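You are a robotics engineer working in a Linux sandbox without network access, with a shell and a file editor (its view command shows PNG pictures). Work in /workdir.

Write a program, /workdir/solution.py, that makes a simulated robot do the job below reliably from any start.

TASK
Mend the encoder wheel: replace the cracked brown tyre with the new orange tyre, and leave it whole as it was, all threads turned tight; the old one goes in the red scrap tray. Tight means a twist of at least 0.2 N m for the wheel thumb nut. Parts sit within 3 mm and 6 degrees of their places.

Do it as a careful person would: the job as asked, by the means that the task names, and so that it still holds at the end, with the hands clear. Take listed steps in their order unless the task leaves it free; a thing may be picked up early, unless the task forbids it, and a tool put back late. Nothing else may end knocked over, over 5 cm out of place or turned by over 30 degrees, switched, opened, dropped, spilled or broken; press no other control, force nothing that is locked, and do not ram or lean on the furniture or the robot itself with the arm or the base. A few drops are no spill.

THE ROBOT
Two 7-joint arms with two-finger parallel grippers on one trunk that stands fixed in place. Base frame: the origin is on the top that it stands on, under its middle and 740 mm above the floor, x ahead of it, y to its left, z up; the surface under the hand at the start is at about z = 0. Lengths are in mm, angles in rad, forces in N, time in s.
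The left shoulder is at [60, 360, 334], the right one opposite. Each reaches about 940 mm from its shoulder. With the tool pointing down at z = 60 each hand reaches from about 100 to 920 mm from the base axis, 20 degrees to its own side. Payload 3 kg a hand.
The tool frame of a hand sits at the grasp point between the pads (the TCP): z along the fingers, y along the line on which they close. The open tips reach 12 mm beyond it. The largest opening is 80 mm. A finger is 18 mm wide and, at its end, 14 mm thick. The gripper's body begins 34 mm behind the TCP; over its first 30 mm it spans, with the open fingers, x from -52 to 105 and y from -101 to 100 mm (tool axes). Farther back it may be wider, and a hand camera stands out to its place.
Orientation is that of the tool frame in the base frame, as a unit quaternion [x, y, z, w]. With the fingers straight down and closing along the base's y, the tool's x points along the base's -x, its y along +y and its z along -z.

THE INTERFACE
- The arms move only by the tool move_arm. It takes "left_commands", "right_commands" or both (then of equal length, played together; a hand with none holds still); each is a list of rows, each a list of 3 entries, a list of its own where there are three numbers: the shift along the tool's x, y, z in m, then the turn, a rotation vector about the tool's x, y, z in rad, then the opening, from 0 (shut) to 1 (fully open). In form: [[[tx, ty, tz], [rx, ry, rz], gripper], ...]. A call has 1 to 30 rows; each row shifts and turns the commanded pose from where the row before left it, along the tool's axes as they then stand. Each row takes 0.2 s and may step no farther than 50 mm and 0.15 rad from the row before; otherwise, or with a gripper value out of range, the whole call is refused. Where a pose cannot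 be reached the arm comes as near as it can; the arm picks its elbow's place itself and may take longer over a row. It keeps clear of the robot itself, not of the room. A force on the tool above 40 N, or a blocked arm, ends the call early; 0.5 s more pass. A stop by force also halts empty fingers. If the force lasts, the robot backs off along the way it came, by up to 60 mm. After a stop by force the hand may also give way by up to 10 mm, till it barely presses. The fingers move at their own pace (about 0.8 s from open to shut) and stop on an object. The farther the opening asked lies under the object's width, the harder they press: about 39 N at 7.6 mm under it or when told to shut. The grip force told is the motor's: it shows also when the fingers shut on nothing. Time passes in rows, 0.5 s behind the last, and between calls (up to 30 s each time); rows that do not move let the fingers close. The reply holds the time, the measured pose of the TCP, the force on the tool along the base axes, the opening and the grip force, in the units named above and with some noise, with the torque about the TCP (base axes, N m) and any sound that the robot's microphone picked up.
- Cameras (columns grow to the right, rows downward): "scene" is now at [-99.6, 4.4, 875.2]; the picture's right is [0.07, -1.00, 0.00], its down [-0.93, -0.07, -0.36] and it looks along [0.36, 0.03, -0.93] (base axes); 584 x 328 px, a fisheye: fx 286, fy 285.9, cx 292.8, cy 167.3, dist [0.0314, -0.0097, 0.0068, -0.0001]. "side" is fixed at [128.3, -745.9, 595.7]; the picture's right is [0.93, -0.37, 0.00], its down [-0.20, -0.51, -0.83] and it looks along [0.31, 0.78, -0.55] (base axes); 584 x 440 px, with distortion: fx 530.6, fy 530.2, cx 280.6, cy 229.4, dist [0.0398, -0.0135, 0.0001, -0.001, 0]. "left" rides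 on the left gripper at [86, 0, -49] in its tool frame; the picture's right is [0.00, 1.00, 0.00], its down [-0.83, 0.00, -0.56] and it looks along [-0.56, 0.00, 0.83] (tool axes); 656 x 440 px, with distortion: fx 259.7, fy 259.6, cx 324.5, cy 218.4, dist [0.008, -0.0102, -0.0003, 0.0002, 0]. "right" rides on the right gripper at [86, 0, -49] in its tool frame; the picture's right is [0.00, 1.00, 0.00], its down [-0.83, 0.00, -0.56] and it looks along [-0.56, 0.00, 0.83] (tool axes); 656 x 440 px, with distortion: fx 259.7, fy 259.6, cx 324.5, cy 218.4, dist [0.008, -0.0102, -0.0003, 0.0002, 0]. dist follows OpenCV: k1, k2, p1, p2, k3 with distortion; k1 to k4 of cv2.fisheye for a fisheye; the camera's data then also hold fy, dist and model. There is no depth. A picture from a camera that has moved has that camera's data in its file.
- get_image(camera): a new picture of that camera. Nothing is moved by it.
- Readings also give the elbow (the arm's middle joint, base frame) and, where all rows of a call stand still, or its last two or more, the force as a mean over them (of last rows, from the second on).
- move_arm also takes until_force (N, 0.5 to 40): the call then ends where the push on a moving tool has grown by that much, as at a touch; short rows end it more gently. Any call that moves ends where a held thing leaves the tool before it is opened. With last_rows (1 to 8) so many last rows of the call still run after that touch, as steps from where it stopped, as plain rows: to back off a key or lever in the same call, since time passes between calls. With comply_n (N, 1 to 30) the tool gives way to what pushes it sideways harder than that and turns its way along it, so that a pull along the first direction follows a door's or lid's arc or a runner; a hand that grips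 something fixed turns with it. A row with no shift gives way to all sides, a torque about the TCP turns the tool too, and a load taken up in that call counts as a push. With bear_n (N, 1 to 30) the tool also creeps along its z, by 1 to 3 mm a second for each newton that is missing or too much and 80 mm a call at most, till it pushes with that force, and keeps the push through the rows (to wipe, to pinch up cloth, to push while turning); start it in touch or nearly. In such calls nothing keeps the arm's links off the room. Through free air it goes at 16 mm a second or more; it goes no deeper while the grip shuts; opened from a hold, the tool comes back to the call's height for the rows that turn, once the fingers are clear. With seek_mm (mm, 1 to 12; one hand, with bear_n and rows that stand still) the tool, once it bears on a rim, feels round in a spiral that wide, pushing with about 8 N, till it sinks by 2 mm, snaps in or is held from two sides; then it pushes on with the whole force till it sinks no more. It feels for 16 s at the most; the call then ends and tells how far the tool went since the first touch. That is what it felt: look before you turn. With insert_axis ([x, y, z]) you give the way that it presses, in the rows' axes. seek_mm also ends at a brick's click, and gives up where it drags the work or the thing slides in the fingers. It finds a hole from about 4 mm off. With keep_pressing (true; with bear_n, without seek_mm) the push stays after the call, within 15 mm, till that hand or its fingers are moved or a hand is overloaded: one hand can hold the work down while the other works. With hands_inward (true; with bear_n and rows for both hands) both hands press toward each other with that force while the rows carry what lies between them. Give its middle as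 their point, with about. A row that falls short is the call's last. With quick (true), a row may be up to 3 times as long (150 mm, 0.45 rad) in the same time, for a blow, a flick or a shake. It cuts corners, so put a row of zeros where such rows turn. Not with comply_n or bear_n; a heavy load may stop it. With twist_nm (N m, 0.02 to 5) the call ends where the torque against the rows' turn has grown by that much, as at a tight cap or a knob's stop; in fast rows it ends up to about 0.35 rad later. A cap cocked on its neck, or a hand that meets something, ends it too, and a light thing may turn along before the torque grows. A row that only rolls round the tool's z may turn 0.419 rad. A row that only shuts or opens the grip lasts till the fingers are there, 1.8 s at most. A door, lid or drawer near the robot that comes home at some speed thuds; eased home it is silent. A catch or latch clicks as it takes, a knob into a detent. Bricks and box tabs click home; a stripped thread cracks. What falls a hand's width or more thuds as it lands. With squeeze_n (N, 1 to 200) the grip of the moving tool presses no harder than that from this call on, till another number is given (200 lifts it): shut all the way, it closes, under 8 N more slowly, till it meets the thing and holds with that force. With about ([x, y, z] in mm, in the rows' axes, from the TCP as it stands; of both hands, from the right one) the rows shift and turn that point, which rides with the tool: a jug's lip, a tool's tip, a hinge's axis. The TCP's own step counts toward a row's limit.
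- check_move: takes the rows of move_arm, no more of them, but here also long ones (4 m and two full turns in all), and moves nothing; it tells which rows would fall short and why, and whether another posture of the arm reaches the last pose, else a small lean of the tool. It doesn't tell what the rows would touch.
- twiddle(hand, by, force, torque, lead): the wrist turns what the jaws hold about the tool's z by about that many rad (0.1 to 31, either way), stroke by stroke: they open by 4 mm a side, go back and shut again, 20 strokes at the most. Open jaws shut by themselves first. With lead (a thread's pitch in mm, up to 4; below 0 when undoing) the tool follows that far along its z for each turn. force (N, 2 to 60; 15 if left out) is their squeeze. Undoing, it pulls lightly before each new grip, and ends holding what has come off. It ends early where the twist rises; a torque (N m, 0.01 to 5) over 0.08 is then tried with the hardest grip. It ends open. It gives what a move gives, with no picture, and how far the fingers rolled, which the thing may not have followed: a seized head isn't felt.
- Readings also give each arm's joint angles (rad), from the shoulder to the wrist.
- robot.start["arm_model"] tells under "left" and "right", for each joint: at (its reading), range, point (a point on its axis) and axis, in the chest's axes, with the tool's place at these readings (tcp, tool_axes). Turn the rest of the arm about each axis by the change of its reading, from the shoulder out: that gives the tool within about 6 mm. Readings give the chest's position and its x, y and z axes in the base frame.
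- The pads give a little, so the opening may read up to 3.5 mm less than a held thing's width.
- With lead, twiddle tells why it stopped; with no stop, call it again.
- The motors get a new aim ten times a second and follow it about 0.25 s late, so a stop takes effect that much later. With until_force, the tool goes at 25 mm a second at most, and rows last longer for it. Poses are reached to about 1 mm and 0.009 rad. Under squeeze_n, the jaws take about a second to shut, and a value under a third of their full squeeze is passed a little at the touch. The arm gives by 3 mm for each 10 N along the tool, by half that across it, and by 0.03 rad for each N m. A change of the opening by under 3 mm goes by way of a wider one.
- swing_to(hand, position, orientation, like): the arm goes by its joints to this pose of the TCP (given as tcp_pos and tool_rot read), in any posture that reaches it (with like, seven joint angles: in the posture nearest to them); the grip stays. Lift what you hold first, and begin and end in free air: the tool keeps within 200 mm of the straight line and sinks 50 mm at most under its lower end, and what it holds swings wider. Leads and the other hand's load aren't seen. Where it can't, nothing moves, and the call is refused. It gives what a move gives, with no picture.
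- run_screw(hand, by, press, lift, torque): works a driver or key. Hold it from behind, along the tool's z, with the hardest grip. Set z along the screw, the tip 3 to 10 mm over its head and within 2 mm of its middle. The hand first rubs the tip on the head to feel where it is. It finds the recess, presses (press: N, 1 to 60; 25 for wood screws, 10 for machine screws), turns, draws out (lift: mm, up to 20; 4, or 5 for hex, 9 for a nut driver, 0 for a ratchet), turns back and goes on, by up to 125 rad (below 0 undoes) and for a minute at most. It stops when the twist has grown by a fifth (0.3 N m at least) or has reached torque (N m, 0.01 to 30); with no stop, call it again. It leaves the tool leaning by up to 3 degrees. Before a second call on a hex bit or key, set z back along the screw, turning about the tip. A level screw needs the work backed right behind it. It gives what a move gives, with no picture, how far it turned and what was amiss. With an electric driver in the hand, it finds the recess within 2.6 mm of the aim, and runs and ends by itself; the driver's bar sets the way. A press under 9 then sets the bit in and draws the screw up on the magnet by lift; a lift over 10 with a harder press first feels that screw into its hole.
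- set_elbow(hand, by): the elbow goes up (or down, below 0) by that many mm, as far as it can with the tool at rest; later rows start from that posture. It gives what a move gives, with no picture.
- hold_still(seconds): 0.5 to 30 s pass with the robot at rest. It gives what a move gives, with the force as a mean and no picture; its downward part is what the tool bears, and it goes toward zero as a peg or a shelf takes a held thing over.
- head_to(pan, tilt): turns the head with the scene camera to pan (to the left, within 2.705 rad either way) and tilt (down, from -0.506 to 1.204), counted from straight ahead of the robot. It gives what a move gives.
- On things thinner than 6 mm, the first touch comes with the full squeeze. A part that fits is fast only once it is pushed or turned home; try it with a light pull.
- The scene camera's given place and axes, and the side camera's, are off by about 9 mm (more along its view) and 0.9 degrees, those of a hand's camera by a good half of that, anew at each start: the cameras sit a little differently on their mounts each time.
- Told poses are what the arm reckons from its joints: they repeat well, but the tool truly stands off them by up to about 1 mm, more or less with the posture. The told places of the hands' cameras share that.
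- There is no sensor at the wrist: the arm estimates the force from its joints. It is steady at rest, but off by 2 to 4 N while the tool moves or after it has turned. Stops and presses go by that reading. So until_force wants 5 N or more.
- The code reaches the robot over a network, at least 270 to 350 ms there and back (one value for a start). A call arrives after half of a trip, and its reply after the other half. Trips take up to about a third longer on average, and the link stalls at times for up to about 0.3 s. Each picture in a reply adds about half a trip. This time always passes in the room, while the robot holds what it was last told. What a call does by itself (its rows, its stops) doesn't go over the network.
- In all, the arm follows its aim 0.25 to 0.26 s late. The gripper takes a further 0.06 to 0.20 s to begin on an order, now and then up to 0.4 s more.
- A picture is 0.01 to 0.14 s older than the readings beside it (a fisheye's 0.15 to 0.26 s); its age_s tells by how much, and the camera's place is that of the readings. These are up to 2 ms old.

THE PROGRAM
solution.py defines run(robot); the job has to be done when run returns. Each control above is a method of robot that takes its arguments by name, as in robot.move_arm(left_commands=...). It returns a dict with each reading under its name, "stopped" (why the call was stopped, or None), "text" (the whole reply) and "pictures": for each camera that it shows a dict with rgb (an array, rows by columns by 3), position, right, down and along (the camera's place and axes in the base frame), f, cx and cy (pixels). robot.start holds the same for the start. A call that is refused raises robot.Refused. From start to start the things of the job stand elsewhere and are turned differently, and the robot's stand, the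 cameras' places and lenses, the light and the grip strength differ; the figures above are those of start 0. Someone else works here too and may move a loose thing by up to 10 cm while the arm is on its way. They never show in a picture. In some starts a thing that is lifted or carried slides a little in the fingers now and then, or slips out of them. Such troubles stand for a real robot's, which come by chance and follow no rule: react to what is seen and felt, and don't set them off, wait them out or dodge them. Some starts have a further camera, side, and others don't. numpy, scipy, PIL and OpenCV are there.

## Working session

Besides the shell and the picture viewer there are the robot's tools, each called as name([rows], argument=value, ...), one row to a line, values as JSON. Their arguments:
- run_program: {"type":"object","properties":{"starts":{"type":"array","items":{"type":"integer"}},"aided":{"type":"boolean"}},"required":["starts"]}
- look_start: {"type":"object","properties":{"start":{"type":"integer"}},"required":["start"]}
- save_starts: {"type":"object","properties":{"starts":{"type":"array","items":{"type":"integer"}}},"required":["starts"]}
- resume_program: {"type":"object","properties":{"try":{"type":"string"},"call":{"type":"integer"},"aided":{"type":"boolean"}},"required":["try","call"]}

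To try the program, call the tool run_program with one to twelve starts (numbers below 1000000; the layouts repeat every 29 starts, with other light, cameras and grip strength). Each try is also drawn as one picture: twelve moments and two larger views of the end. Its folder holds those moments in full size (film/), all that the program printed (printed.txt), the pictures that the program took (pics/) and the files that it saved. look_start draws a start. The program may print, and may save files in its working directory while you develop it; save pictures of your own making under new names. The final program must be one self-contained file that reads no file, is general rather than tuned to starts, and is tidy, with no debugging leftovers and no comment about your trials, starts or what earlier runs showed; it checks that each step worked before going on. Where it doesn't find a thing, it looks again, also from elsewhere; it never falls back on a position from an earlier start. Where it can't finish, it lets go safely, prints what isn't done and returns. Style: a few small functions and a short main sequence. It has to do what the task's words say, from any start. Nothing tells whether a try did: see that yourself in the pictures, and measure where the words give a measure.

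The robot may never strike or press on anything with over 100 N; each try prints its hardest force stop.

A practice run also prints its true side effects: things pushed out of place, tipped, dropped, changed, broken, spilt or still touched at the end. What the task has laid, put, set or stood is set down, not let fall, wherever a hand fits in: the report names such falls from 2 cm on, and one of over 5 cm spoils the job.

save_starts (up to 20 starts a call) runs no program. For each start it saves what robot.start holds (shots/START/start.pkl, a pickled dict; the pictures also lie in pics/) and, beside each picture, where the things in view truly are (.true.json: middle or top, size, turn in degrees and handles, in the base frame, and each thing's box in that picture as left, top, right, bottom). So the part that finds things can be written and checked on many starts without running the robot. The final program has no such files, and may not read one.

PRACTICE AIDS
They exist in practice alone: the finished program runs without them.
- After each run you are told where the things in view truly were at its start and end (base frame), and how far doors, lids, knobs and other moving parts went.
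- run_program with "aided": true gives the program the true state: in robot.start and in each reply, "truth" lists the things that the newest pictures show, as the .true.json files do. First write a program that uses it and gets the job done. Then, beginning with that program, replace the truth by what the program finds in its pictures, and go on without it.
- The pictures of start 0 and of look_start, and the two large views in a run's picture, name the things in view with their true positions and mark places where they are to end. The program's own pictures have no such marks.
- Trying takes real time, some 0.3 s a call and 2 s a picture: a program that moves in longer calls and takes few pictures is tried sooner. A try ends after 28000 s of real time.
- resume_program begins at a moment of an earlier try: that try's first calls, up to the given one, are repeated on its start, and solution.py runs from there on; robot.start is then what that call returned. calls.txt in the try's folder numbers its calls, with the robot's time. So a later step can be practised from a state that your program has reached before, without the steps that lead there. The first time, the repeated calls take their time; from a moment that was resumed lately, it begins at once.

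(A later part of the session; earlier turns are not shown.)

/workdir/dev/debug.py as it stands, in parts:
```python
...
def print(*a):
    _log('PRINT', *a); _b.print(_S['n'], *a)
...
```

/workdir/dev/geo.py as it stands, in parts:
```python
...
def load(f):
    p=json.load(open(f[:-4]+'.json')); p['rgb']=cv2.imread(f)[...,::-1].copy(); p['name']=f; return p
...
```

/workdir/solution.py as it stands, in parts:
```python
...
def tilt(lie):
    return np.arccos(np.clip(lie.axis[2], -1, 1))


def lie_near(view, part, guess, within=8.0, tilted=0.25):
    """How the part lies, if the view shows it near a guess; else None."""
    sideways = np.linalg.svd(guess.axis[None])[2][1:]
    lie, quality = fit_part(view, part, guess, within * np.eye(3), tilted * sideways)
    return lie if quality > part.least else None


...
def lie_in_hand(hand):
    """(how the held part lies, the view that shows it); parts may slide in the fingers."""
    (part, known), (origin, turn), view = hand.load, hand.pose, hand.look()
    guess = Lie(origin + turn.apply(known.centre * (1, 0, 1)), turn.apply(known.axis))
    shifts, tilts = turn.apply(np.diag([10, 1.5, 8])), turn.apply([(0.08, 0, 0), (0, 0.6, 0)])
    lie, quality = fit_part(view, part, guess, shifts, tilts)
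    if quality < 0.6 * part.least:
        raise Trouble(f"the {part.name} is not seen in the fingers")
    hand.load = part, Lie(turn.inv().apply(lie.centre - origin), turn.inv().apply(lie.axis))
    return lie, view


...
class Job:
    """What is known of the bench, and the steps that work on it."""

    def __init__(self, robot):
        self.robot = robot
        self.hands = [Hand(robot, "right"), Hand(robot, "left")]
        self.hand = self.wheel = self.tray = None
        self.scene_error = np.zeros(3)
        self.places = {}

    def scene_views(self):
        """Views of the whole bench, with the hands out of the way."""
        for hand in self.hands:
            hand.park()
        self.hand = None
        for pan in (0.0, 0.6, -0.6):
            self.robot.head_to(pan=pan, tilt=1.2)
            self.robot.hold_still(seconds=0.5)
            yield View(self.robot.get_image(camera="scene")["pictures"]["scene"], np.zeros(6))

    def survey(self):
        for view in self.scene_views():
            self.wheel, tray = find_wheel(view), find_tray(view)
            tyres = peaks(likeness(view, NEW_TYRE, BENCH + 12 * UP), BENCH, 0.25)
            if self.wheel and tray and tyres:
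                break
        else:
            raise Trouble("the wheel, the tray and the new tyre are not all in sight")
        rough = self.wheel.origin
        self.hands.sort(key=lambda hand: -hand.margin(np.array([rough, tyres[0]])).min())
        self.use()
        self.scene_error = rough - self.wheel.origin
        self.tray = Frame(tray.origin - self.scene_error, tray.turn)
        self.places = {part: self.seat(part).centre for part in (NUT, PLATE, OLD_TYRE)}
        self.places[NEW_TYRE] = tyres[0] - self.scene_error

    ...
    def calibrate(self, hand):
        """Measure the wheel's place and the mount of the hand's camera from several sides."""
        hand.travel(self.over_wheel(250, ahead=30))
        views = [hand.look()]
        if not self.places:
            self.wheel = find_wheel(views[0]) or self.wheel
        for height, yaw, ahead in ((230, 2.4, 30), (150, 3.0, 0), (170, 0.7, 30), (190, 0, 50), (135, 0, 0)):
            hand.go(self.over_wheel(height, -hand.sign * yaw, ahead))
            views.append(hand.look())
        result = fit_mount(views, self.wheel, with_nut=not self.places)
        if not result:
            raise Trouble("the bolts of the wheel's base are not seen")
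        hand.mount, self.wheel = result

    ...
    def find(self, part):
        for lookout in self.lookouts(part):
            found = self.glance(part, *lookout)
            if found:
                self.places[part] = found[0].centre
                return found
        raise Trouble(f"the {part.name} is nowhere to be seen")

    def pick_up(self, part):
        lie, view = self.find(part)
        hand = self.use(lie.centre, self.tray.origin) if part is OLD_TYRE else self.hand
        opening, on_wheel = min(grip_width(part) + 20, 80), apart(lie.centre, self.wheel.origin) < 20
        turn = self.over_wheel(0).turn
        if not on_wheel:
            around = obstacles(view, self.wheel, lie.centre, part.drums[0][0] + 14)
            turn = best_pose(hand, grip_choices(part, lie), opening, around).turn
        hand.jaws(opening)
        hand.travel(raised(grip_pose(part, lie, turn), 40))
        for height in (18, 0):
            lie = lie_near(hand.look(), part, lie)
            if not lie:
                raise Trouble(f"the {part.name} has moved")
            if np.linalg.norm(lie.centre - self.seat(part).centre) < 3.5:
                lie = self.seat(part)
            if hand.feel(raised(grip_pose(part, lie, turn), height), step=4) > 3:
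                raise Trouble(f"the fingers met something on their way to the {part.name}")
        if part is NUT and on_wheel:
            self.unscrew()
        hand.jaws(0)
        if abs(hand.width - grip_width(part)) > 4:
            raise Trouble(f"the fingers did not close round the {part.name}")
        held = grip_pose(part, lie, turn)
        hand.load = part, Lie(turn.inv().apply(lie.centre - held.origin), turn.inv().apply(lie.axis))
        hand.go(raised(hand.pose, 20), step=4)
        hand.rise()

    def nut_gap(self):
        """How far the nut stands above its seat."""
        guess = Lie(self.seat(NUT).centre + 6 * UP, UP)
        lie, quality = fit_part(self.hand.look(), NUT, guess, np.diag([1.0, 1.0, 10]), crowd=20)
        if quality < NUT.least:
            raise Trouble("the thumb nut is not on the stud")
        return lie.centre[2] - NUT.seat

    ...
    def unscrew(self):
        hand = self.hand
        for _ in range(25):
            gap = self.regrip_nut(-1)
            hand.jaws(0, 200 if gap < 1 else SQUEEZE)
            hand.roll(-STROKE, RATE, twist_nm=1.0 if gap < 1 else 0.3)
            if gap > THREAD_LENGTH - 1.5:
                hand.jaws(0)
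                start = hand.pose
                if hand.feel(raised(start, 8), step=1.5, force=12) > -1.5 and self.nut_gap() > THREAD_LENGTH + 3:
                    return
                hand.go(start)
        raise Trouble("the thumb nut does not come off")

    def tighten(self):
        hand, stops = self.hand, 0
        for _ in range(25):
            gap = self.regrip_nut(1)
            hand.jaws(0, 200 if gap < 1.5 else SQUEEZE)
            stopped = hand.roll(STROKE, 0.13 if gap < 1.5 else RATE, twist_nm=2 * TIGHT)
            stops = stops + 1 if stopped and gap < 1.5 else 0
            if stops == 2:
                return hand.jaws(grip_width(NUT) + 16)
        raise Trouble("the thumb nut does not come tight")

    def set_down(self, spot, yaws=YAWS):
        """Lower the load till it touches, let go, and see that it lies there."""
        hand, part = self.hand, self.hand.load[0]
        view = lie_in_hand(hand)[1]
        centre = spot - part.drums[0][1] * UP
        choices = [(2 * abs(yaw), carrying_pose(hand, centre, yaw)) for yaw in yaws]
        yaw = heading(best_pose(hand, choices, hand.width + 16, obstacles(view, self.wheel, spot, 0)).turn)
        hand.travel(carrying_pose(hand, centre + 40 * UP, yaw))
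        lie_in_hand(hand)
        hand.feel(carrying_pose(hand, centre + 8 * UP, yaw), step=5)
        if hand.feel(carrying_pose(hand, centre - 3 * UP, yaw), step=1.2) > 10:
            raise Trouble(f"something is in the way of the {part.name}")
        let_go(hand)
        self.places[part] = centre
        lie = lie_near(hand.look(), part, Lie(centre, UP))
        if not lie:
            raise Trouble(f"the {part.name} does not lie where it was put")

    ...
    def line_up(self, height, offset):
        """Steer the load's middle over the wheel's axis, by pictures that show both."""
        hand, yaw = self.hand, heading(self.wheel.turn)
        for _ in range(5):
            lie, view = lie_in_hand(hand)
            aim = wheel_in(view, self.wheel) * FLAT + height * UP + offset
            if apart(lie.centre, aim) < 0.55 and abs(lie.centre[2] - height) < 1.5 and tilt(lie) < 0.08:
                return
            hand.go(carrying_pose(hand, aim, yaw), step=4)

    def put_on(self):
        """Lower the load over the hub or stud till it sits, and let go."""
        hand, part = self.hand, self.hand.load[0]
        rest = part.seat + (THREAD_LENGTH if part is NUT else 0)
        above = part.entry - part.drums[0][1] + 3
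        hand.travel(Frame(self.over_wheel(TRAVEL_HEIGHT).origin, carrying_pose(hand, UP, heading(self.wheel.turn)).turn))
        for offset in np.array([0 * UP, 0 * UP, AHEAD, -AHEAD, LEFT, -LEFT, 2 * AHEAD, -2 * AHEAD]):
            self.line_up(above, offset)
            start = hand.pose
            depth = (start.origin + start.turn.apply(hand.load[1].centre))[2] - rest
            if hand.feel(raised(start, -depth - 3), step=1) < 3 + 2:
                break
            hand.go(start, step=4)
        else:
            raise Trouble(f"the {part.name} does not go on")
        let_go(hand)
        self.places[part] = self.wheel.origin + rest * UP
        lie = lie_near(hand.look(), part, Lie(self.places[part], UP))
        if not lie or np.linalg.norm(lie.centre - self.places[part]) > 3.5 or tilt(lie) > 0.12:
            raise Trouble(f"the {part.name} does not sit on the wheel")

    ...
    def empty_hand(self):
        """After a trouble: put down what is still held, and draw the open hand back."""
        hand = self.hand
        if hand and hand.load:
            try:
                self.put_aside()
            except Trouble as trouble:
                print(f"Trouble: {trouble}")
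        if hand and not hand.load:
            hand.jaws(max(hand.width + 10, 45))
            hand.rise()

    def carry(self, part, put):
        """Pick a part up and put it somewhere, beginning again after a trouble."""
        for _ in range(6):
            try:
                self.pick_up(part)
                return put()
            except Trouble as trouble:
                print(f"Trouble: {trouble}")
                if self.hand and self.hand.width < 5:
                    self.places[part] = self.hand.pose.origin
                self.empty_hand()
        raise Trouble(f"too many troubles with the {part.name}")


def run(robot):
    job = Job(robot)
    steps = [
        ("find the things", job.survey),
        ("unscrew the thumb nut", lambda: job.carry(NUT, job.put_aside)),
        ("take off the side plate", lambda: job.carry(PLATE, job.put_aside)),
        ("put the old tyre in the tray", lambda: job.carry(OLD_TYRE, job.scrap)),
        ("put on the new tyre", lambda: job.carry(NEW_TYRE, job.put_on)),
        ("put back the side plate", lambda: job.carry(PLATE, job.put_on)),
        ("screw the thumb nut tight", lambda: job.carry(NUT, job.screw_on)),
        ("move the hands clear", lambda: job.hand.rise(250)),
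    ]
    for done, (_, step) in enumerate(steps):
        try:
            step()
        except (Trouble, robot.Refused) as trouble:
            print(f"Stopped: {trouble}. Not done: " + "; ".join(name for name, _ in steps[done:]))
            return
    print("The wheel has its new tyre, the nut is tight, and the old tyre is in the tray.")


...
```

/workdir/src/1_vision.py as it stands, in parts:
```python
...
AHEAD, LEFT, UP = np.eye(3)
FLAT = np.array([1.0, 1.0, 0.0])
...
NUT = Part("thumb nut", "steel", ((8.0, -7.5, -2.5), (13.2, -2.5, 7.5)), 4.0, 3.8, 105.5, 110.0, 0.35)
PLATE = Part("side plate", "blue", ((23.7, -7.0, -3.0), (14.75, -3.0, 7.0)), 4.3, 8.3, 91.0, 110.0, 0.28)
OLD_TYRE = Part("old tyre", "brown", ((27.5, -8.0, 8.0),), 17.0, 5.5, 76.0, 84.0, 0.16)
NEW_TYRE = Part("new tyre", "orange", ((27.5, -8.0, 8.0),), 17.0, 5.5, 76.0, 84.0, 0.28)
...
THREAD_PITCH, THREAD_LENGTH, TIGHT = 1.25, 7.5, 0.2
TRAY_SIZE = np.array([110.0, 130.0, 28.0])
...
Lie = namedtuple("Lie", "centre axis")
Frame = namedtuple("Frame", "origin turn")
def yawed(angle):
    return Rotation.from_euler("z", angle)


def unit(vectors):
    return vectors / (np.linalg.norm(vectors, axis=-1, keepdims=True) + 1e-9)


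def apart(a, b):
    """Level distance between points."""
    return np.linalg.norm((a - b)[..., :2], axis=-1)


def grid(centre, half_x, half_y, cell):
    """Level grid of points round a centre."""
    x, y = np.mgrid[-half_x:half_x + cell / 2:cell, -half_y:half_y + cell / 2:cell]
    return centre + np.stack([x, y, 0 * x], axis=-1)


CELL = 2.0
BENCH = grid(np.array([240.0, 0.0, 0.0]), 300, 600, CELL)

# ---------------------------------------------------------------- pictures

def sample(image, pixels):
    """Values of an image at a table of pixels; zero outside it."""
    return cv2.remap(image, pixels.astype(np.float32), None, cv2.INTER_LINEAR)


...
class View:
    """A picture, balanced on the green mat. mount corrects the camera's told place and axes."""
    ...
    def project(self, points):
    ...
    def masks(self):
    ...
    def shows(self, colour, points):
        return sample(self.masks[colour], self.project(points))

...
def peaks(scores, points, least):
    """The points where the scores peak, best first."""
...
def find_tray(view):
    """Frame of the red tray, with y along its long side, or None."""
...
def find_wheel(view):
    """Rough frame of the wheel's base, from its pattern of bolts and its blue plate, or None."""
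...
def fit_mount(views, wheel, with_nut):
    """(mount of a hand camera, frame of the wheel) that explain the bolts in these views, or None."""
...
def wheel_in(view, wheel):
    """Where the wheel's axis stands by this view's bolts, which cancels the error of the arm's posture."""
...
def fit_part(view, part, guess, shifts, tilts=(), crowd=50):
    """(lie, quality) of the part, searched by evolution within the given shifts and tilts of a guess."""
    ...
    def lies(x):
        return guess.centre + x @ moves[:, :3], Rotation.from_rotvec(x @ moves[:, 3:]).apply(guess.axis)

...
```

View /workdir/dev/a.png

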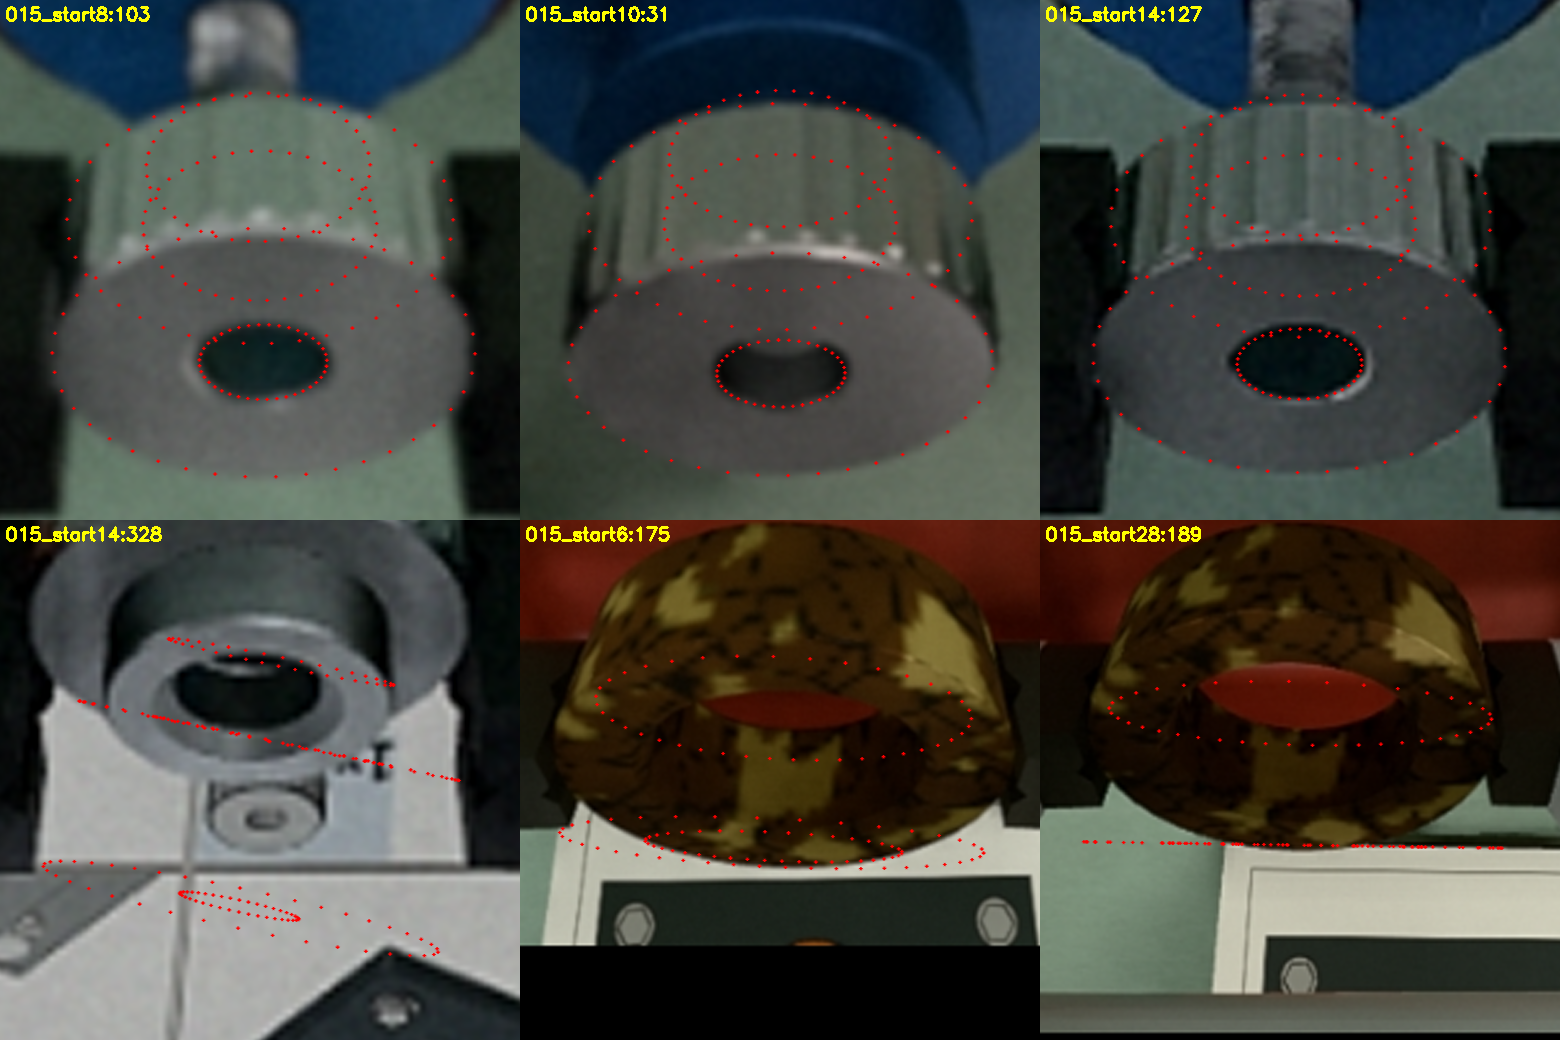

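```bash
cd /workdir; mkdir -p old; cp -r src old/src_015; cat > src/2_hands.py <<'E'


# ---------------------------------------------------------------- the hands

TRAVEL_HEIGHT = 150.0
REACH = (310.0, 780.0)
WRIST_MIDDLE = -0.785


class Trouble(Exception):
    """A step did not work out."""


def pointing_down(yaw, pitch=0.0):
    return Rotation.from_euler("yz", (np.pi + pitch, yaw))


def heading(turn):
    x, y, _ = turn.apply(LEFT)
    return np.arctan2(-x, y)


def wrapped(angle):
    return (angle + np.pi) % (2 * np.pi) - np.pi


def raised(pose, by):
    return Frame(pose.origin + by * UP, pose.turn)


def at_height(pose, height):
    return raised(pose, height - pose.origin[2])


def difference(a, b):
    """How far two poses are apart; a turn counts as the way of a point 60 mm out."""
    return np.linalg.norm(a.origin - b.origin) + 60 * (a.turn.inv() * b.turn).magnitude()


class Hand:
    """One arm with its gripper and camera. load is (part, its lie in the tool's frame) or None."""

    def __init__(self, robot, side):
        self.robot, self.side = robot, side
        self.sign = 1 if side == "left" else -1
        self.shoulder = np.array([60.0, 360.0 * self.sign, 0.0])
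        self.gate = Frame(np.array([300.0, 620.0 * self.sign, 480.0]), pointing_down(0))
        self.berth = Frame(np.array([-210.0, 780.0 * self.sign, 480.0]), pointing_down(1.4 * self.sign))
        self.mount, self.load, self.opening = None, None, 80.0
        self.read(robot.start)

    def read(self, reply):
        self.pose = Frame(np.array(reply[f"{self.side}_tcp_pos"]), Rotation.from_quat(reply[f"{self.side}_tool_rot"]))
        self.width, self.joints = reply[f"{self.side}_gripper_width"], reply[f"{self.side}_joint angles"]
        if self.load and self.width < 8:
            name, self.load = self.load[0].name, None
            raise Trouble(f"the {name} slipped out of the fingers")
        return reply.get("stopped")

    def look(self):
        reply = self.robot.get_image(camera=self.side)
        return View(reply["pictures"][self.side], np.zeros(6) if self.mount is None else self.mount)

    def polar(self, point):
        x, y, z = point - self.shoulder
        return np.array([np.hypot(x, y), np.arctan2(y, x), z])

    def margin(self, point):
        """How far a point lies inside the ring that this hand reaches from above."""
        distance = apart(point, self.shoulder)
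        return np.minimum(distance - REACH[0], REACH[1] - distance)

    def strain(self, pose):
        """Zero for a pose that the arm takes with ease, more the nearer it comes to its limits."""
        wrist = pose.origin - 210 * pose.turn.apply(UP)
        roll = wrapped(self.sign * (heading(pose.turn) - self.polar(wrist)[1]) - WRIST_MIDDLE)
        return 100 * max(abs(roll) - 2.4, 0) + max(-self.margin(wrist), 0)

    def rows(self, poses, step, turn_step=0.13):
        """Rows that swing round the shoulder through these poses and keep the wrist within its range."""
        rows, wrist = [], self.joints[6] - WRIST_MIDDLE
        for start, goal in zip([self.pose, *poses], poses):
            way = self.polar(goal.origin) - self.polar(start.origin)
            wind = wrapped(wrist + self.sign * (heading(goal.turn) - heading(start.turn) - way[1])) - wrist
            wrist, spin = wrist + wind, self.sign * wind + way[1]
            lean = ((yawed(spin) * start.turn).inv() * goal.turn).as_rotvec()
            count = max(np.linalg.norm(goal.origin - start.origin) / step, (abs(spin) + np.linalg.norm(lean)) / turn_step)
            t = np.linspace(0, 1, int(count) + 2)[:, None]
            radius, bearing, height = (self.polar(start.origin) + t * way).T
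            points = np.column_stack([radius * np.cos(bearing), radius * np.sin(bearing), height])
            turns = Rotation.from_rotvec(t * spin * UP) * start.turn * Rotation.from_rotvec(t * lean)
            shifts = turns[:-1].inv().apply(np.diff(points, axis=0)) / 1000
            rolls = (turns[:-1].inv() * turns[1:]).as_rotvec()
            rows += [[shift.tolist(), roll.tolist(), self.opening / 80] for shift, roll in zip(shifts, rolls)]
        return rows

    def play(self, rows, **options):
        """Play rows; returns why they were stopped, or None."""
        for first in range(0, len(rows), 30):
            stopped = self.read(self.robot.move_arm(**{f"{self.side}_commands": rows[first:first + 30]}, **options))
            if stopped:
                return stopped
        return None

    def go(self, goal, step=30.0):
        """Move through free air and make sure of arriving."""
        for _ in range(3):
            stopped = self.play(self.rows([goal], step))
            if stopped or difference(goal, self.pose) < 2.5:
                break
        if stopped or difference(goal, self.pose) > 6:
            raise Trouble(f"the {self.side} hand did not get to {goal.origin.round()}: {stopped or 'out of reach'}")

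    def feel(self, goal, step, force=7):
        """Move slowly till the tool touches something; returns how many mm were left along the tool."""
        self.play(self.rows([goal], step), until_force=force)
        return abs((goal.origin - self.pose.origin) @ goal.turn.apply(UP))

    def route(self, goal):
        """Poses that lead up, across and down to a goal, clear of the robot itself; None if there are none."""
        height = max(TRAVEL_HEIGHT, goal.origin[2], self.pose.origin[2])
        up, over = at_height(self.pose, height), at_height(goal, height)
        for via in (up, Frame(over.origin, up.turn), Frame(up.origin, over.turn)):
            rows = self.rows([up, via, over, goal], 120, 0.6)
            if "fall short" not in self.robot.check_move(**{f"{self.side}_commands": rows})["text"]:
                return [up, via, over, goal]
        return None

    def travel(self, goal):
        if difference(goal, self.pose) < 4:
            return
        route = self.route(goal)
        if not route:
            raise Trouble(f"the {self.side} hand has no way to {goal.origin.round()}")
        for pose in route:
            if difference(pose, self.pose) > 4:
                self.go(pose)

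    def rise(self, height=TRAVEL_HEIGHT):
        """Go straight up, and bring the elbow up too."""
        if self.pose.origin[2] < height - 3:
            self.go(at_height(self.pose, height), step=12 if self.load else 30)
        self.read(self.robot.set_elbow(hand=self.side, by=200))

    def unwind(self):
        """Swing to the arm's plain posture, high above the bench."""
        self.play(self.rows([at_height(self.pose, 380)], 20))
        place = self.shoulder + yawed(-0.7 * self.sign).apply([350, 0, 400])
        self.read(self.robot.swing_to(hand=self.side, position=place.tolist(), like=[0.7, -0.6, 0, 2.5, 0, 1.2, 0.7],
                                      orientation=pointing_down(0).as_quat().tolist()))

    def parked(self):
        return difference(self.berth, self.pose) < 20

    def park(self):
        if not self.parked():
            self.travel(self.gate)
            self.go(self.berth, step=40)

    def jaws(self, opening, squeeze=200):
        self.opening, self.load = min(opening, 80.0), None
        self.play([[[0, 0, 0], [0, 0, 0], self.opening / 80]], squeeze_n=squeeze)

    def clasp(self, part, squeeze=200):
        self.jaws(0, squeeze)
        if all(abs(self.width - 2 * drum[0]) > 4 for drum in part.drums):
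            raise Trouble(f"the fingers did not close round the {part.name}")

    def note_load(self, part, lie):
        back = self.pose.turn.inv()
        self.load = part, Lie(back.apply(lie.centre - self.pose.origin), back.apply(lie.axis))

    def let_go(self):
        """Take the push off what the hand has set down, open, and draw back."""
        self.go(raised(self.pose, 0.7))
        self.jaws(self.width + 16)
        self.go(raised(self.pose, 35), step=10)

    def roll(self, angle, step, **options):
        """Turn about the fingers' own axis, clockwise from behind; returns why it stopped, or None."""
        count = int(abs(angle) / step) + 1
        return self.play([[[0, 0, 0], [0, 0, angle / count], self.opening / 80]] * count, **options)


# ---------------------------------------------------------------- choosing poses

def column(x, y, radius, top, bottom=0):
    """Points that fill an upright cylinder."""
    rings = product(np.arange(radius, 0, -25), np.linspace(0, 2 * np.pi, 32), np.arange(top, bottom, -20))
    return np.array([(x + r * np.cos(angle), y + r * np.sin(angle), z) for r, angle, z in rings])


ROBOT_BODY = np.vstack([column(0, 0, 55, 400)]
                       + [column(60, y, *size) for y in (360, -360) for size in ((90, 260), (120, 400, 260))])
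WHEEL_BODY = np.vstack([column(0, 0, 28, 88), column(0, 0, 14, 112), column(50, 0, 12, 82),
                        column(0, 34, 14, 34), column(0, -34, 14, 34), grid(8 * UP, 45, 75, 7.5).reshape(-1, 3)])
YAWS = np.radians(np.arange(-180, 180, 15))


def backdrop(view, wheel):
    """Points that fill what stands behind the wheel: broad things count as steep and tall."""
    tall = (broad(view, BENCH) & (BENCH[..., 0] > wheel.origin[0] + 100))[::8, ::8]
    heights = 3 * 8 * CELL * np.cumsum(tall, axis=0) * tall
    return np.vstack([BENCH[::8, ::8][heights > z] + z * UP for z in range(20, 300, 45)])


def clutter(view, wheel, centre, spare):
    """Points on top of the low things round a place, but for a radius to spare."""
    tower = cv2.convexHull(view.project(wheel.origin + wheel.turn.apply(WHEEL_BODY)).astype(np.int32))
    others = cv2.fillConvexPoly(cv2.blur(1 - view.masks["mat"], (5, 5)), tower, 0)
    points = grid(centre * FLAT + 12 * UP, 140, 140, 5)
    tops = points + np.where(view.shows("red", points) > 0.5, TRAY_SIZE[2] - 12, 4)[..., None] * UP
    return tops[(sample(others, view.project(points)) > 0.6) & (apart(points, centre) > spare)]


def clearance(pose, opening, points):
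    """Least gap between the hand at a pose and these points; below zero they overlap."""
    gap = opening / 2
    boxes = np.array([((-9, gap, -34), (9, gap + 18, 12)), ((-9, -gap - 18, -34), (9, -gap, 12)),
                      ((-52, -101, -110), (52, 101, -34)), ((0, -35, -110), (110, 35, -48)),
                      ((-55, -55, -300), (55, 55, -110))])
    local = pose.turn.inv().apply(points[apart(points, pose.origin) < 300] - pose.origin)[:, None]
    return np.maximum(boxes[:, 0] - local, local - boxes[:, 1]).max(axis=-1).min(initial=99)


def best_pose(hand, choices, opening, points):
    """Of (cost, pose) choices, a cheap one that is clear of the points and that the arm can get to."""
    def badness(choice):
        gap = clearance(choice[1], opening, points)
        return choice[0] + hand.strain(choice[1]) - min(gap, 20) - 3 * min(gap, 0)

    for _, pose in sorted(choices, key=badness)[:30]:
        if hand.route(pose):
            return pose
    raise Trouble(f"the {hand.side} hand finds no clear way")


def vantage(hand, place, height, yaw, points):
    """A pose from which the hand's camera sees a place."""
    choices = [(0.15 * np.hypot(*back) + 6 * abs(extra),
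                Frame(place * FLAT + yawed(yaw + extra).apply([*back, height]), pointing_down(yaw + extra)))
               for back in product((0, -50, -100, -150), (-100, -50, 0, 50, 100)) for extra in YAWS[::3]]
    return best_pose(hand, choices, 80, points)


def grip_pose(part, lie, turn):
    """The fingers take an upright part by its top drum, any other by its widest, and stay off the bench."""
    (_, bottom, top), height = (part.drums[-1], part.grip) if tilt(lie) < 0.7 else (max(part.drums), 3.0)
    tips = -turn.apply([(9, 0, 12), (-9, 0, 12)])[:, 2].min()
    point = lie.centre + (bottom + top) / 2 * lie.axis
    return at_height(Frame(point, turn), max(point[2] + height - 12, 1.2) + tips)


def grip_choices(part, lie):
    """Grips across the part, the cheaper the straighter they hold it."""
    for yaw, pitch in product(YAWS, (0, -0.3, -0.48, 0.45, 0.7, 0.9)):
        turn = pointing_down(yaw, pitch)
        _, across, along = turn.inv().apply(lie.axis)
        yield 2 * abs(yaw) + 15 * bool(pitch) + 15 * abs(pitch) + 100 * abs(across) + 70 * along, grip_pose(part, lie, turn)


def slant(hand):
    """The pitch of the tool at which its load is upright."""
    x, _, z = hand.load[1].axis
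    return np.arctan2(x, -z)


def carrying_pose(hand, centre, yaw):
    """The pose that holds the load as flat as the hand can, with its middle at a point."""
    pitch = np.clip(wrapped(2 * slant(hand) - 0.3) / 2 + 0.15, -0.5, 0.9)
    turn = pointing_down(yaw, pitch if abs(pitch) > 0.04 else 0.0)
    return Frame(centre - turn.apply(hand.load[1].centre), turn)


def free_spots(view, hands, wheel):
    """(cost, place) of spots on the bare mat near the wheel, with room all round and within easy reach."""
    points = grid(wheel.origin, 200, 260, CELL)
    room = CELL * ndimage.distance_transform_edt(ndimage.uniform_filter(view.shows("mat", points), 5) > 0.55)
    distance = apart(points, wheel.origin)
    hazards = [wheel.origin[0] + 50 - points[..., 0], apart(points, UP) - 190, *(hand.margin(points) for hand in hands)]
    scores = np.minimum(room, 65) - 0.15 * np.abs(distance - 135) + 0.3 * np.minimum(hazards, 0).sum(axis=0)
    scores[room < 30] = -np.inf
    return [(-spot[2], spot * FLAT) for spot in peaks(scores, np.dstack([points[..., :2], scores]), -60)[:4]]
E
cat > src/3_job.py <<'E'


# ---------------------------------------------------------------- the steps

STROKE = 3.8
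MEETING = np.array([400.0, 0.0, 480.0])


def lie_in_hand(hand):
    """(how the held part lies, the view that shows it); parts may slide in the fingers."""
    (part, known), (origin, turn), view = hand.load, hand.pose, hand.look()
    guess = Lie(origin + turn.apply(known.centre * (1, 0, 1)), turn.apply(unit(known.axis * (1, 0, 1))))
    (near, quality), (far, rival) = (
        fit_part(view, part, guess, turn.apply(np.diag([slide, 1.5, slide])), turn.apply([(0.08, 0, 0), (0, swing, 0)]))
        for slide, swing in ((3, 0.12), (10, 0.6)))
    lie = guess if max(quality, rival) < 0.6 * part.least else far if rival > 1.15 * quality else near
    hand.note_load(part, lie)
    return lie, view


def facing_inward(hand, pose, back=0.0):
    """A pose from above, swung about the meeting point till the tool points at the other hand."""
    swing = Rotation.from_rotvec(-hand.sign * np.pi / 2 * AHEAD)
    return Frame(MEETING + swing.apply(raised(pose, back).origin - MEETING), swing * pose.turn)


def hand_over(giver, taker):
    """Pass a part that is held upside down to the other hand, which then holds it upright."""
    part = giver.load[0]
    offer = carrying_pose(giver, MEETING, -giver.sign * 0.75 * np.pi)
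    grip = grip_pose(part, Lie(MEETING, UP), pointing_down(-taker.sign * 0.25 * np.pi))
    giver.travel(facing_inward(giver, offer))
    taker.jaws(55)
    taker.travel(taker.gate)
    taker.travel(facing_inward(taker, grip, back=70))
    lie_in_hand(giver)
    offer = carrying_pose(giver, MEETING, heading(offer.turn))
    giver.go(facing_inward(giver, offer))
    taker.feel(facing_inward(taker, grip), step=4)
    taker.clasp(part)
    taker.note_load(part, Lie(MEETING, taker.sign * LEFT))
    giver.jaws(80)
    giver.go(facing_inward(giver, offer, back=70), step=10)


class Job:
    """What is known of the bench, and the steps that work on it."""

    def __init__(self, robot):
        self.robot = robot
        self.hands = [Hand(robot, "right"), Hand(robot, "left")]
        self.hand = self.hands[0]
        self.wheel = self.tray = self.fixtures = None
        self.scene_error = np.zeros(3)
        self.places = {}
        self.tight = False

    # ------------------------------------------------------------ getting to know the bench

    def scene_views(self):
        """Views of the whole bench, with the hands out of the way."""
        for hand in self.hands:
            hand.park()
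        for pan in (0.0, 0.6, -0.6):
            self.robot.head_to(pan=pan, tilt=1.2)
            self.robot.hold_still(seconds=0.5)
            yield View(self.robot.get_image(camera="scene")["pictures"]["scene"], np.zeros(6))

    def survey(self):
        for view in self.scene_views():
            rough, tray, tyres = find_wheel(view), find_tray(view), sightings(view, NEW_TYRE, BENCH + 12 * UP)
            if rough and tray and tyres:
                break
        else:
            raise Trouble("the wheel, the tray and the new tyre are not all in sight")
        self.wheel = rough
        self.hands.sort(key=lambda hand: -hand.margin(np.array([rough.origin, tyres[0]])).min())
        self.use()
        self.scene_error = rough.origin - self.wheel.origin
        self.tray = Frame(tray.origin - self.scene_error, tray.turn)
        self.places = {part: self.seat(part).centre for part in (NUT, PLATE, OLD_TYRE)}
        self.places[NEW_TYRE] = tyres[0] - self.scene_error
        self.fixtures = np.vstack([ROBOT_BODY, backdrop(view, rough) - self.scene_error,
                                   self.wheel.origin + self.wheel.turn.apply(WHEEL_BODY)])

    def seat(self, part, gap=0.0):
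        return Lie(self.wheel.origin + (part.seat + gap) * UP, UP)

    def over_wheel(self, height, yaw=0.0, aside=0 * UP):
        return Frame(self.wheel.origin + height * UP + aside, self.wheel.turn * pointing_down(yaw))

    def other_hand(self):
        return self.hands[self.hand is self.hands[0]]

    def use(self, *points):
        """Bring in the hand that is loaded, or else best reaches the wheel and these points; park the other."""
        def merit(hand):
            return bool(hand.load), min(*hand.margin(np.array([self.wheel.origin, *points])), -5)

        self.hand = hand = max(self.hands, key=merit)
        self.other_hand().park()
        if hand.parked():
            hand.go(hand.gate, step=40)
        if hand.mount is None:
            self.calibrate(hand)
        return hand

    def calibrate(self, hand):
        """Measure the wheel's place and the mount of the hand's camera from several sides."""
        outward = unit(self.wheel.origin - hand.shoulder) * max(15 - hand.margin(self.wheel.origin), 0)
        hand.travel(self.over_wheel(250, 0, outward + 30 * AHEAD))
        views = [hand.look()]
        if not self.places:
            self.wheel = find_wheel(views[0]) or self.wheel
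        for height, yaw, ahead in ((230, 2.4, 30), (150, 3.0, 0), (170, 0.7, 30), (190, 0, 50), (140, 0, 0)):
            hand.go(self.over_wheel(height, -hand.sign * yaw, outward + ahead * AHEAD))
            views.append(hand.look())
        result = fit_mount(views, self.wheel, with_nut=not self.places)
        if not result:
            raise Trouble("the bolts of the wheel's base are not seen")
        hand.mount, self.wheel = result

    # ------------------------------------------------------------ finding loose things

    def lookouts(self, place, spot):
        """(place, height, yaw) from which to look for a thing, likeliest first; spot finds it in a scene view."""
        yield place, TRAVEL_HEIGHT, 0.0
        yield from product([place], [230.0], (0.0, np.pi))
        for view in self.scene_views():
            near = [seen - self.scene_error for seen in spot(view) if apart(seen, self.wheel.origin) < 450]
            yield from product(near[:3], [TRAVEL_HEIGHT], [0.0])
        yield from product(self.wheel.origin + np.outer((0, 200, -200), LEFT), [180.0], (0.0, 2.1, -2.1))

    def look_at(self, place, height, yaw):
        hand = self.use(place)
        hand.rise()
        hand.travel(vantage(hand, place, height, yaw, self.fixtures))
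        return hand.look()

    def find(self, part):
        """(how the part lies, a view from close above that shows it)."""
        for place, height, yaw in self.lookouts(self.places[part], lambda view: sightings(view, part, BENCH + 12 * UP)):
            for _ in range(3):
                view = self.look_at(place, height, yaw)
                lie = lie_anywhere(view, part, place, self.wheel)
                if not lie:
                    break
                if apart(lie.centre, place) < 30 and height == TRAVEL_HEIGHT:
                    self.places[part] = lie.centre
                    return lie, view
                place, height = lie.centre, TRAVEL_HEIGHT
        raise Trouble(f"the {part.name} is nowhere to be seen")

    def locate_tray(self):
        for lookout in self.lookouts(self.tray.origin, lambda view: (find_tray(view) or ())[:1]):
            tray = find_tray(self.look_at(*lookout))
            if tray:
                self.tray = tray
                return
        raise Trouble("the tray is nowhere to be seen")

    # ------------------------------------------------------------ taking and putting

    def pick_up(self, part, lie, view):
        hand = self.use(lie.centre, self.tray.origin) if part is OLD_TYRE else self.hand
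        radius, on_stud = max(part.drums)[0], apart(lie.centre, self.wheel.origin) < 5 and tilt(lie) < 0.3
        opening, turn = min(2 * radius + 18, 80), self.over_wheel(0).turn
        if not on_stud:
            around = np.vstack([self.fixtures, clutter(view, self.wheel, lie.centre, radius + 12)])
            turn = best_pose(hand, grip_choices(part, lie), opening, around).turn
        hand.jaws(opening)
        hand.travel(raised(grip_pose(part, lie, turn), 45))
        for height in (22, 0):
            lie = lie_near(hand.look(), part, lie)
            if not lie:
                raise Trouble(f"the {part.name} has moved")
            if self.seated(part, lie):
                lie = self.seat(part)
            if hand.feel(raised(grip_pose(part, lie, turn), height), step=4) > 6:
                raise Trouble(f"the fingers met something on their way to the {part.name}")
        if part is NUT and on_stud:
            lie = self.unscrew()
        else:
            hand.clasp(part)
        hand.note_load(part, lie)
        hand.go(raised(hand.pose, 20), step=4)
        hand.rise()

    def set_down(self, spots, yaws):
        """Lower the load onto the best of these (cost, place) spots till it touches, and let go."""
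        hand, part = self.hand, self.hand.load[0]
        around = np.vstack([self.fixtures, clutter(lie_in_hand(hand)[1], self.wheel, spots[0][1], 0)])
        choices = [(cost + 2 * abs(yaw), carrying_pose(hand, spot + 8 * UP, yaw)) for cost, spot in spots for yaw in yaws]
        pose = best_pose(hand, choices, hand.width + 16, around)
        spot, yaw = pose.origin + pose.turn.apply(hand.load[1].centre) - 8 * UP, heading(pose.turn)
        hand.travel(raised(pose, 45))
        lie_in_hand(hand)
        axis = carrying_pose(hand, spot, yaw).turn.apply(hand.load[1].axis)
        self.places[part] = spot + underside(part, axis) * UP
        pose = carrying_pose(hand, self.places[part], yaw)
        hand.feel(raised(pose, 8), step=5)
        if hand.feel(raised(pose, -4), step=1.2) > 14:
            raise Trouble(f"something is in the way of the {part.name}")
        hand.let_go()

    def put_aside(self):
        for height, yaw in ((TRAVEL_HEIGHT, 0.0), (250.0, np.pi)):
            spots = free_spots(self.look_at(self.wheel.origin, height, yaw), self.hands, self.wheel)
            if spots:
                return self.set_down(spots, YAWS)
        raise Trouble("there is no free spot on the mat")

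    def scrap(self):
        self.locate_tray()
        spots = [(0.2 * abs(x), self.tray.origin + self.tray.turn.apply([x, 0, 4])) for x in (0, -12, 12)]
        self.set_down(spots, wrapped(heading(self.tray.turn) + np.array([0, np.pi])))

    def line_up(self, height, offset):
        """Steer the load's middle over the wheel's axis, by pictures that show both."""
        hand = self.hand
        for _ in range(5):
            lie, view = lie_in_hand(hand)
            if abs(slant(hand)) > 0.35:
                raise Trouble(f"the {hand.load[0].name} has turned in the fingers")
            aim = wheel_in(view, self.wheel) * FLAT + height * UP + offset
            if apart(lie.centre, aim) < 0.55 and abs(lie.centre[2] - height) < 1.5 and tilt(lie) < 0.08:
                return
            hand.go(carrying_pose(hand, aim, heading(self.wheel.turn)), step=4)

    def put_on(self):
        """Lower the load over the hub or stud till it sits, and let go."""
        hand, part = self.hand, self.hand.load[0]
        rest = self.seat(part, THREAD_LENGTH if part is NUT else 0).centre
        hand.travel(self.over_wheel(TRAVEL_HEIGHT))
        for offset in np.array([0 * UP, 0 * UP, AHEAD, -AHEAD, LEFT, -LEFT, 2 * AHEAD, -2 * AHEAD]):
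            self.line_up(part.entry + underside(part, UP) + 3, offset)
            start = hand.pose
            depth = (start.origin + start.turn.apply(hand.load[1].centre) - rest)[2]
            if hand.feel(raised(start, -depth - 3), step=1) < 3 + 2:
                self.places[part] = rest
                return hand.let_go()
            hand.go(start, step=4)
        raise Trouble(f"the {part.name} does not go on")

    # ------------------------------------------------------------ the thumb nut

    def nut_gap(self):
        """How far the nut stands above its seat."""
        lie, _ = fit_part(self.hand.look(), NUT, self.seat(NUT, 7), np.diag([1.0, 1.0, 10]), crowd=20)
        return lie.centre[2] - NUT.seat

    def regrip_nut(self, direction):
        """Open, wind the wrist back for a stroke and take the nut, hard if it is near its seat; returns its gap."""
        hand = self.hand
        hand.jaws(42)
        hand.roll(hand.sign * (hand.joints[6] - WRIST_MIDDLE) - direction * STROKE / 2, 0.4)
        gap = self.nut_gap()
        hand.go(grip_pose(NUT, self.seat(NUT, max(gap, 0)), pointing_down(heading(hand.pose.turn))))
        hand.clasp(NUT, squeeze=200 if gap < 1.5 else 20)
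        return gap

    def unscrew(self):
        """Turn the nut back till a light pull brings it off the stud; returns how it then lies."""
        hand, self.tight = self.hand, False
        for _ in range(25):
            gap = self.regrip_nut(-1)
            hand.roll(-STROKE, 0.2, twist_nm=1.0 if gap < 1.5 else 0.3)
            if gap > THREAD_LENGTH - 1.5:
                hand.clasp(NUT)
                start = hand.pose
                if hand.feel(raised(start, 8), step=1.5, force=12) < 1.5 and (gap := self.nut_gap()) > THREAD_LENGTH + 3:
                    return self.seat(NUT, gap)
                hand.feel(start, step=1.5, force=15)
        raise Trouble("the thumb nut does not come off")

    def screw_on(self):
        """Set the nut on the stud and turn it till, on its seat, it twice holds twice the twist asked."""
        self.put_on()
        hand, stops = self.hand, 0
        for _ in range(25):
            gap = self.regrip_nut(1)
            stops = stops + 1 if hand.roll(STROKE, 0.13 if gap < 1.5 else 0.2, twist_nm=2 * TIGHT) else 0
            if stops >= 2 and gap < 1.5:
                self.tight = True
                return
        raise Trouble("the thumb nut does not come tight")

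    # ------------------------------------------------------------ bringing a part to its place

    def off_wheel(self, part, lie):
        return lie.centre[2] < 45

    def in_tray(self, part, lie):
        if not self.off_wheel(part, lie):
            return False
        self.locate_tray()
        inside = np.abs(self.tray.turn.inv().apply(lie.centre - self.tray.origin))[:2] < TRAY_SIZE[:2] / 2 - 22
        return inside.all() and tilt(lie) < 0.35

    def seated(self, part, lie):
        return np.linalg.norm(lie.centre - self.seat(part).centre) < 3 and tilt(lie) < np.radians(6)

    def fastened(self, part, lie):
        return self.tight and self.seated(part, lie)

    def free_hands(self):
        """Put down whatever is still held, open the fingers and draw them back."""
        if any(hand.load for hand in self.hands):
            self.put_aside()
        if self.hand.opening < 40:
            self.hand.jaws(max(self.hand.width + 14, 42))
        self.hand.rise()

    def bring(self, part, put, arrived):
        """Carry a part till it is seen to have arrived. One held aslant is laid down and taken anew."""
        stuck = False
        for _ in range(12):
            try:
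                if stuck:
                    self.hand.unwind()
                self.free_hands()
                lie, view = self.find(part)
                if arrived(part, lie):
                    return
                self.pick_up(part, lie, view)
                if abs(slant(self.hand)) < 0.25:
                    put()
                elif abs(slant(self.hand)) > np.pi - 0.5:
                    hand_over(self.hand, self.other_hand())
                stuck = False
            except (Trouble, self.robot.Refused) as trouble:
                print(f"Trouble: {trouble}")
                stuck = not stuck and abs(self.hand.joints[2]) > 1.5 and self.hand.pose.origin[2] > TRAVEL_HEIGHT - 10
                if self.hand.width < 8:
                    self.places[part] = self.hand.pose.origin * FLAT
        raise Trouble(f"too many troubles with the {part.name}")


def run(robot):
    job = Job(robot)
    steps = [
        ("find the things", job.survey),
        ("unscrew the thumb nut", lambda: job.bring(NUT, job.put_aside, job.off_wheel)),
        ("take off the side plate", lambda: job.bring(PLATE, job.put_aside, job.off_wheel)),
        ("put the old tyre in the tray", lambda: job.bring(OLD_TYRE, job.scrap, job.in_tray)),
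        ("put on the new tyre", lambda: job.bring(NEW_TYRE, job.put_on, job.seated)),
        ("put back the side plate", lambda: job.bring(PLATE, job.put_on, job.seated)),
        ("screw the thumb nut tight", lambda: job.bring(NUT, job.screw_on, job.fastened)),
        ("see that the old tyre is still in the tray", lambda: job.bring(OLD_TYRE, job.scrap, job.in_tray)),
        ("move the hands clear", lambda: job.hand.rise(300)),
    ]
    for done, (_, step) in enumerate(steps):
        try:
            step()
        except (Trouble, robot.Refused) as trouble:
            print(f"Stopped: {trouble}. Not done: " + "; ".join(name for name, _ in steps[done:]))
            with suppress(Trouble, robot.Refused):
                job.free_hands()
            return
    print("The wheel has its new tyre, the nut is tight, and the old tyre is in the tray.")
E
cat dev/ed.py; cat dev/t5.py; cat dev/geo.py
```

```text
def sub(f,*pairs):
    s=open(f).read()
    for a,b in zip(pairs[::2],pairs[1::2]):
        if isinstance(a,tuple):
            i=s.index(a[0]); j=s.index(a[1],i) if a[1] else len(s); s=s[:i]+b+s[j:]
        else:
            assert a in s,a; s=s.replace(a,b)
    open(f,'w').write(s)
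exec(open('/workdir/dev/fl.py').read().split("if __name__")[0])
from collections import defaultdict
from multiprocessing import Pool
cv2.setNumThreads(1)
def one(run):
    G=defaultdict(list); seen=defaultdict(int)
    for r in fits(run)['fits']:
        if not r['truth']: continue
        c=np.array(r['truth']['centre']); d=np.linalg.norm(c-r['origin'])
        if np.linalg.norm(c-r['guess'][0])>20: continue
        kind='hand' if 'in_hand' in r['who'] else 'strad' if 'straddle' in r['who'] else ('wheel' if c[2]>60 else 'mat')+('far' if d>150 else '')
        seen[r['part'],kind]+=1
        if seen[r['part'],kind]>int(os.environ.get('MAX',12)): continue
        v=view(run,r); P=PARTS[r['part']]
        l,q=fit_part(v,P,Lie(*r['guess']),*r['args'])
        f=unit(v.axes[:,2]*FLAT); s=np.cross(UP,f); e=l.centre-c
        G[r['part'],kind].append([e@f,e@s,e[2],np.degrees(l.axis@f) if r['truth']['tilt']<=1 else np.nan,np.degrees(l.axis@s),q])
    return [(k,run,np.array(g)) for k,g in G.items()]
if __name__=='__main__':
    with Pool(2) as p: R=sum(p.map(one,sys.argv[1:]),[])
    for k,run,g in sorted(R,key=lambda r:r[:2]): print(k[0].ljust(10),k[1].ljust(8),run[4:].ljust(9),str(len(g)).rjust(2),np.nanmean(g,0),np.nanstd(g,0))
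import glob,json,sys,pickle
import numpy as np, cv2
from scipy.spatial.transform import Rotation as Rot
from scipy.optimize import least_squares
from scipy import ndimage as ndi
def load(f):
    p=json.load(open(f[:-4]+'.json')); p['rgb']=cv2.imread(f)[...,::-1].copy(); p['name']=f; return p
def proj(p,X,m=np.zeros(6)):
    R=np.array([p['right'],p['down'],p['along']]).T
    c=np.array(p['position'])+R@m[:3]; R=R@Rot.from_rotvec(m[3:6]).as_matrix()
    q=(X-c)@R; x=q[:,0]/q[:,2]; y=q[:,1]/q[:,2]; k1,k2,p1,p2,k3=p['dist']; r=x*x+y*y
    s=1+k1*r+k2*r*r
    f=1+(m[6] if len(m)>6 else 0)
    return np.c_[f*p['f']*(x*s+2*p1*x*y+p2*(r+2*x*x))+p['cx'],f*p['fy']*(y*s+p1*(r+2*y*y)+2*p2*x*y)+p['cy']]
if __name__=='__main__':
    fs=[f for r in ('004','008') for f in sorted(glob.glob(f'runs/{r}*/pics/*_right.png')) if '/000_' not in f]
    P=[load(f) for f in fs]
    W=np.array([270,-50,0.])
    def bolts(a,b,z): return W+np.array([[sx*a,sy*b,z] for sx in(-1,1) for sy in(-1,1)])
    x=np.r_[np.zeros(6),38,63,10]
    for tol in (16,6,3):
        obs=[]
        for i,p in enumerate(P):
            g=p['rgb'].min(2).astype(float)
            uv=proj(p,bolts(*x[6:9]),x[:6])
            for j,(u,v) in enumerate(uv):
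                if not(30<u<626 and 30<v<410): continue
                u0,v0=int(u)-28,int(v)-28; w=g[v0:v0+57,u0:u0+57]
                lo=np.percentile(w,20); hi=np.percentile(w[14:43,14:43],97)
                lab,n=ndi.label(ndi.binary_fill_holes(w>lo+0.35*(hi-lo)))
                for k in range(1,n+1):
                    yy,xx=np.nonzero(lab==k)
                    if 100<len(yy)<1200 and min(yy.min(),xx.min())>0 and max(yy.max(),xx.max())<56:
                        M=cv2.moments(cv2.convexHull(np.c_[xx,yy].astype(np.int32)))
                        c=np.array([M['m10']/M['m00']+u0,M['m01']/M['m00']+v0])
                        if np.hypot(*(c-[u,v]))<tol: obs.append((i,j,c))
        def res(x): return np.concatenate([proj(P[i],bolts(*x[6:9])[j:j+1],x[:6])[0]-c for i,j,c in obs]+[[(x[8]-10)*1]])
        r=least_squares(res,x,loss='soft_l1',f_scale=0.5); x=r.x
        print(len(P),len(obs),x.round(4),np.std(r.fun))
    np.save('dev/m0.npy',x)
    for i,p in enumerate(P):
        o=[(j,c) for k,j,c in obs if k==i]
        if len(o)<4: continue
        r=least_squares(lambda d:np.concatenate([proj(p,bolts(*x[6:9])[j:j+1]+d,x[:6])[0]-c for j,c in o]),np.zeros(3))
        print(p['name'],np.round(p['position']),r.x.round(2),np.std(r.fun).round(2))
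```

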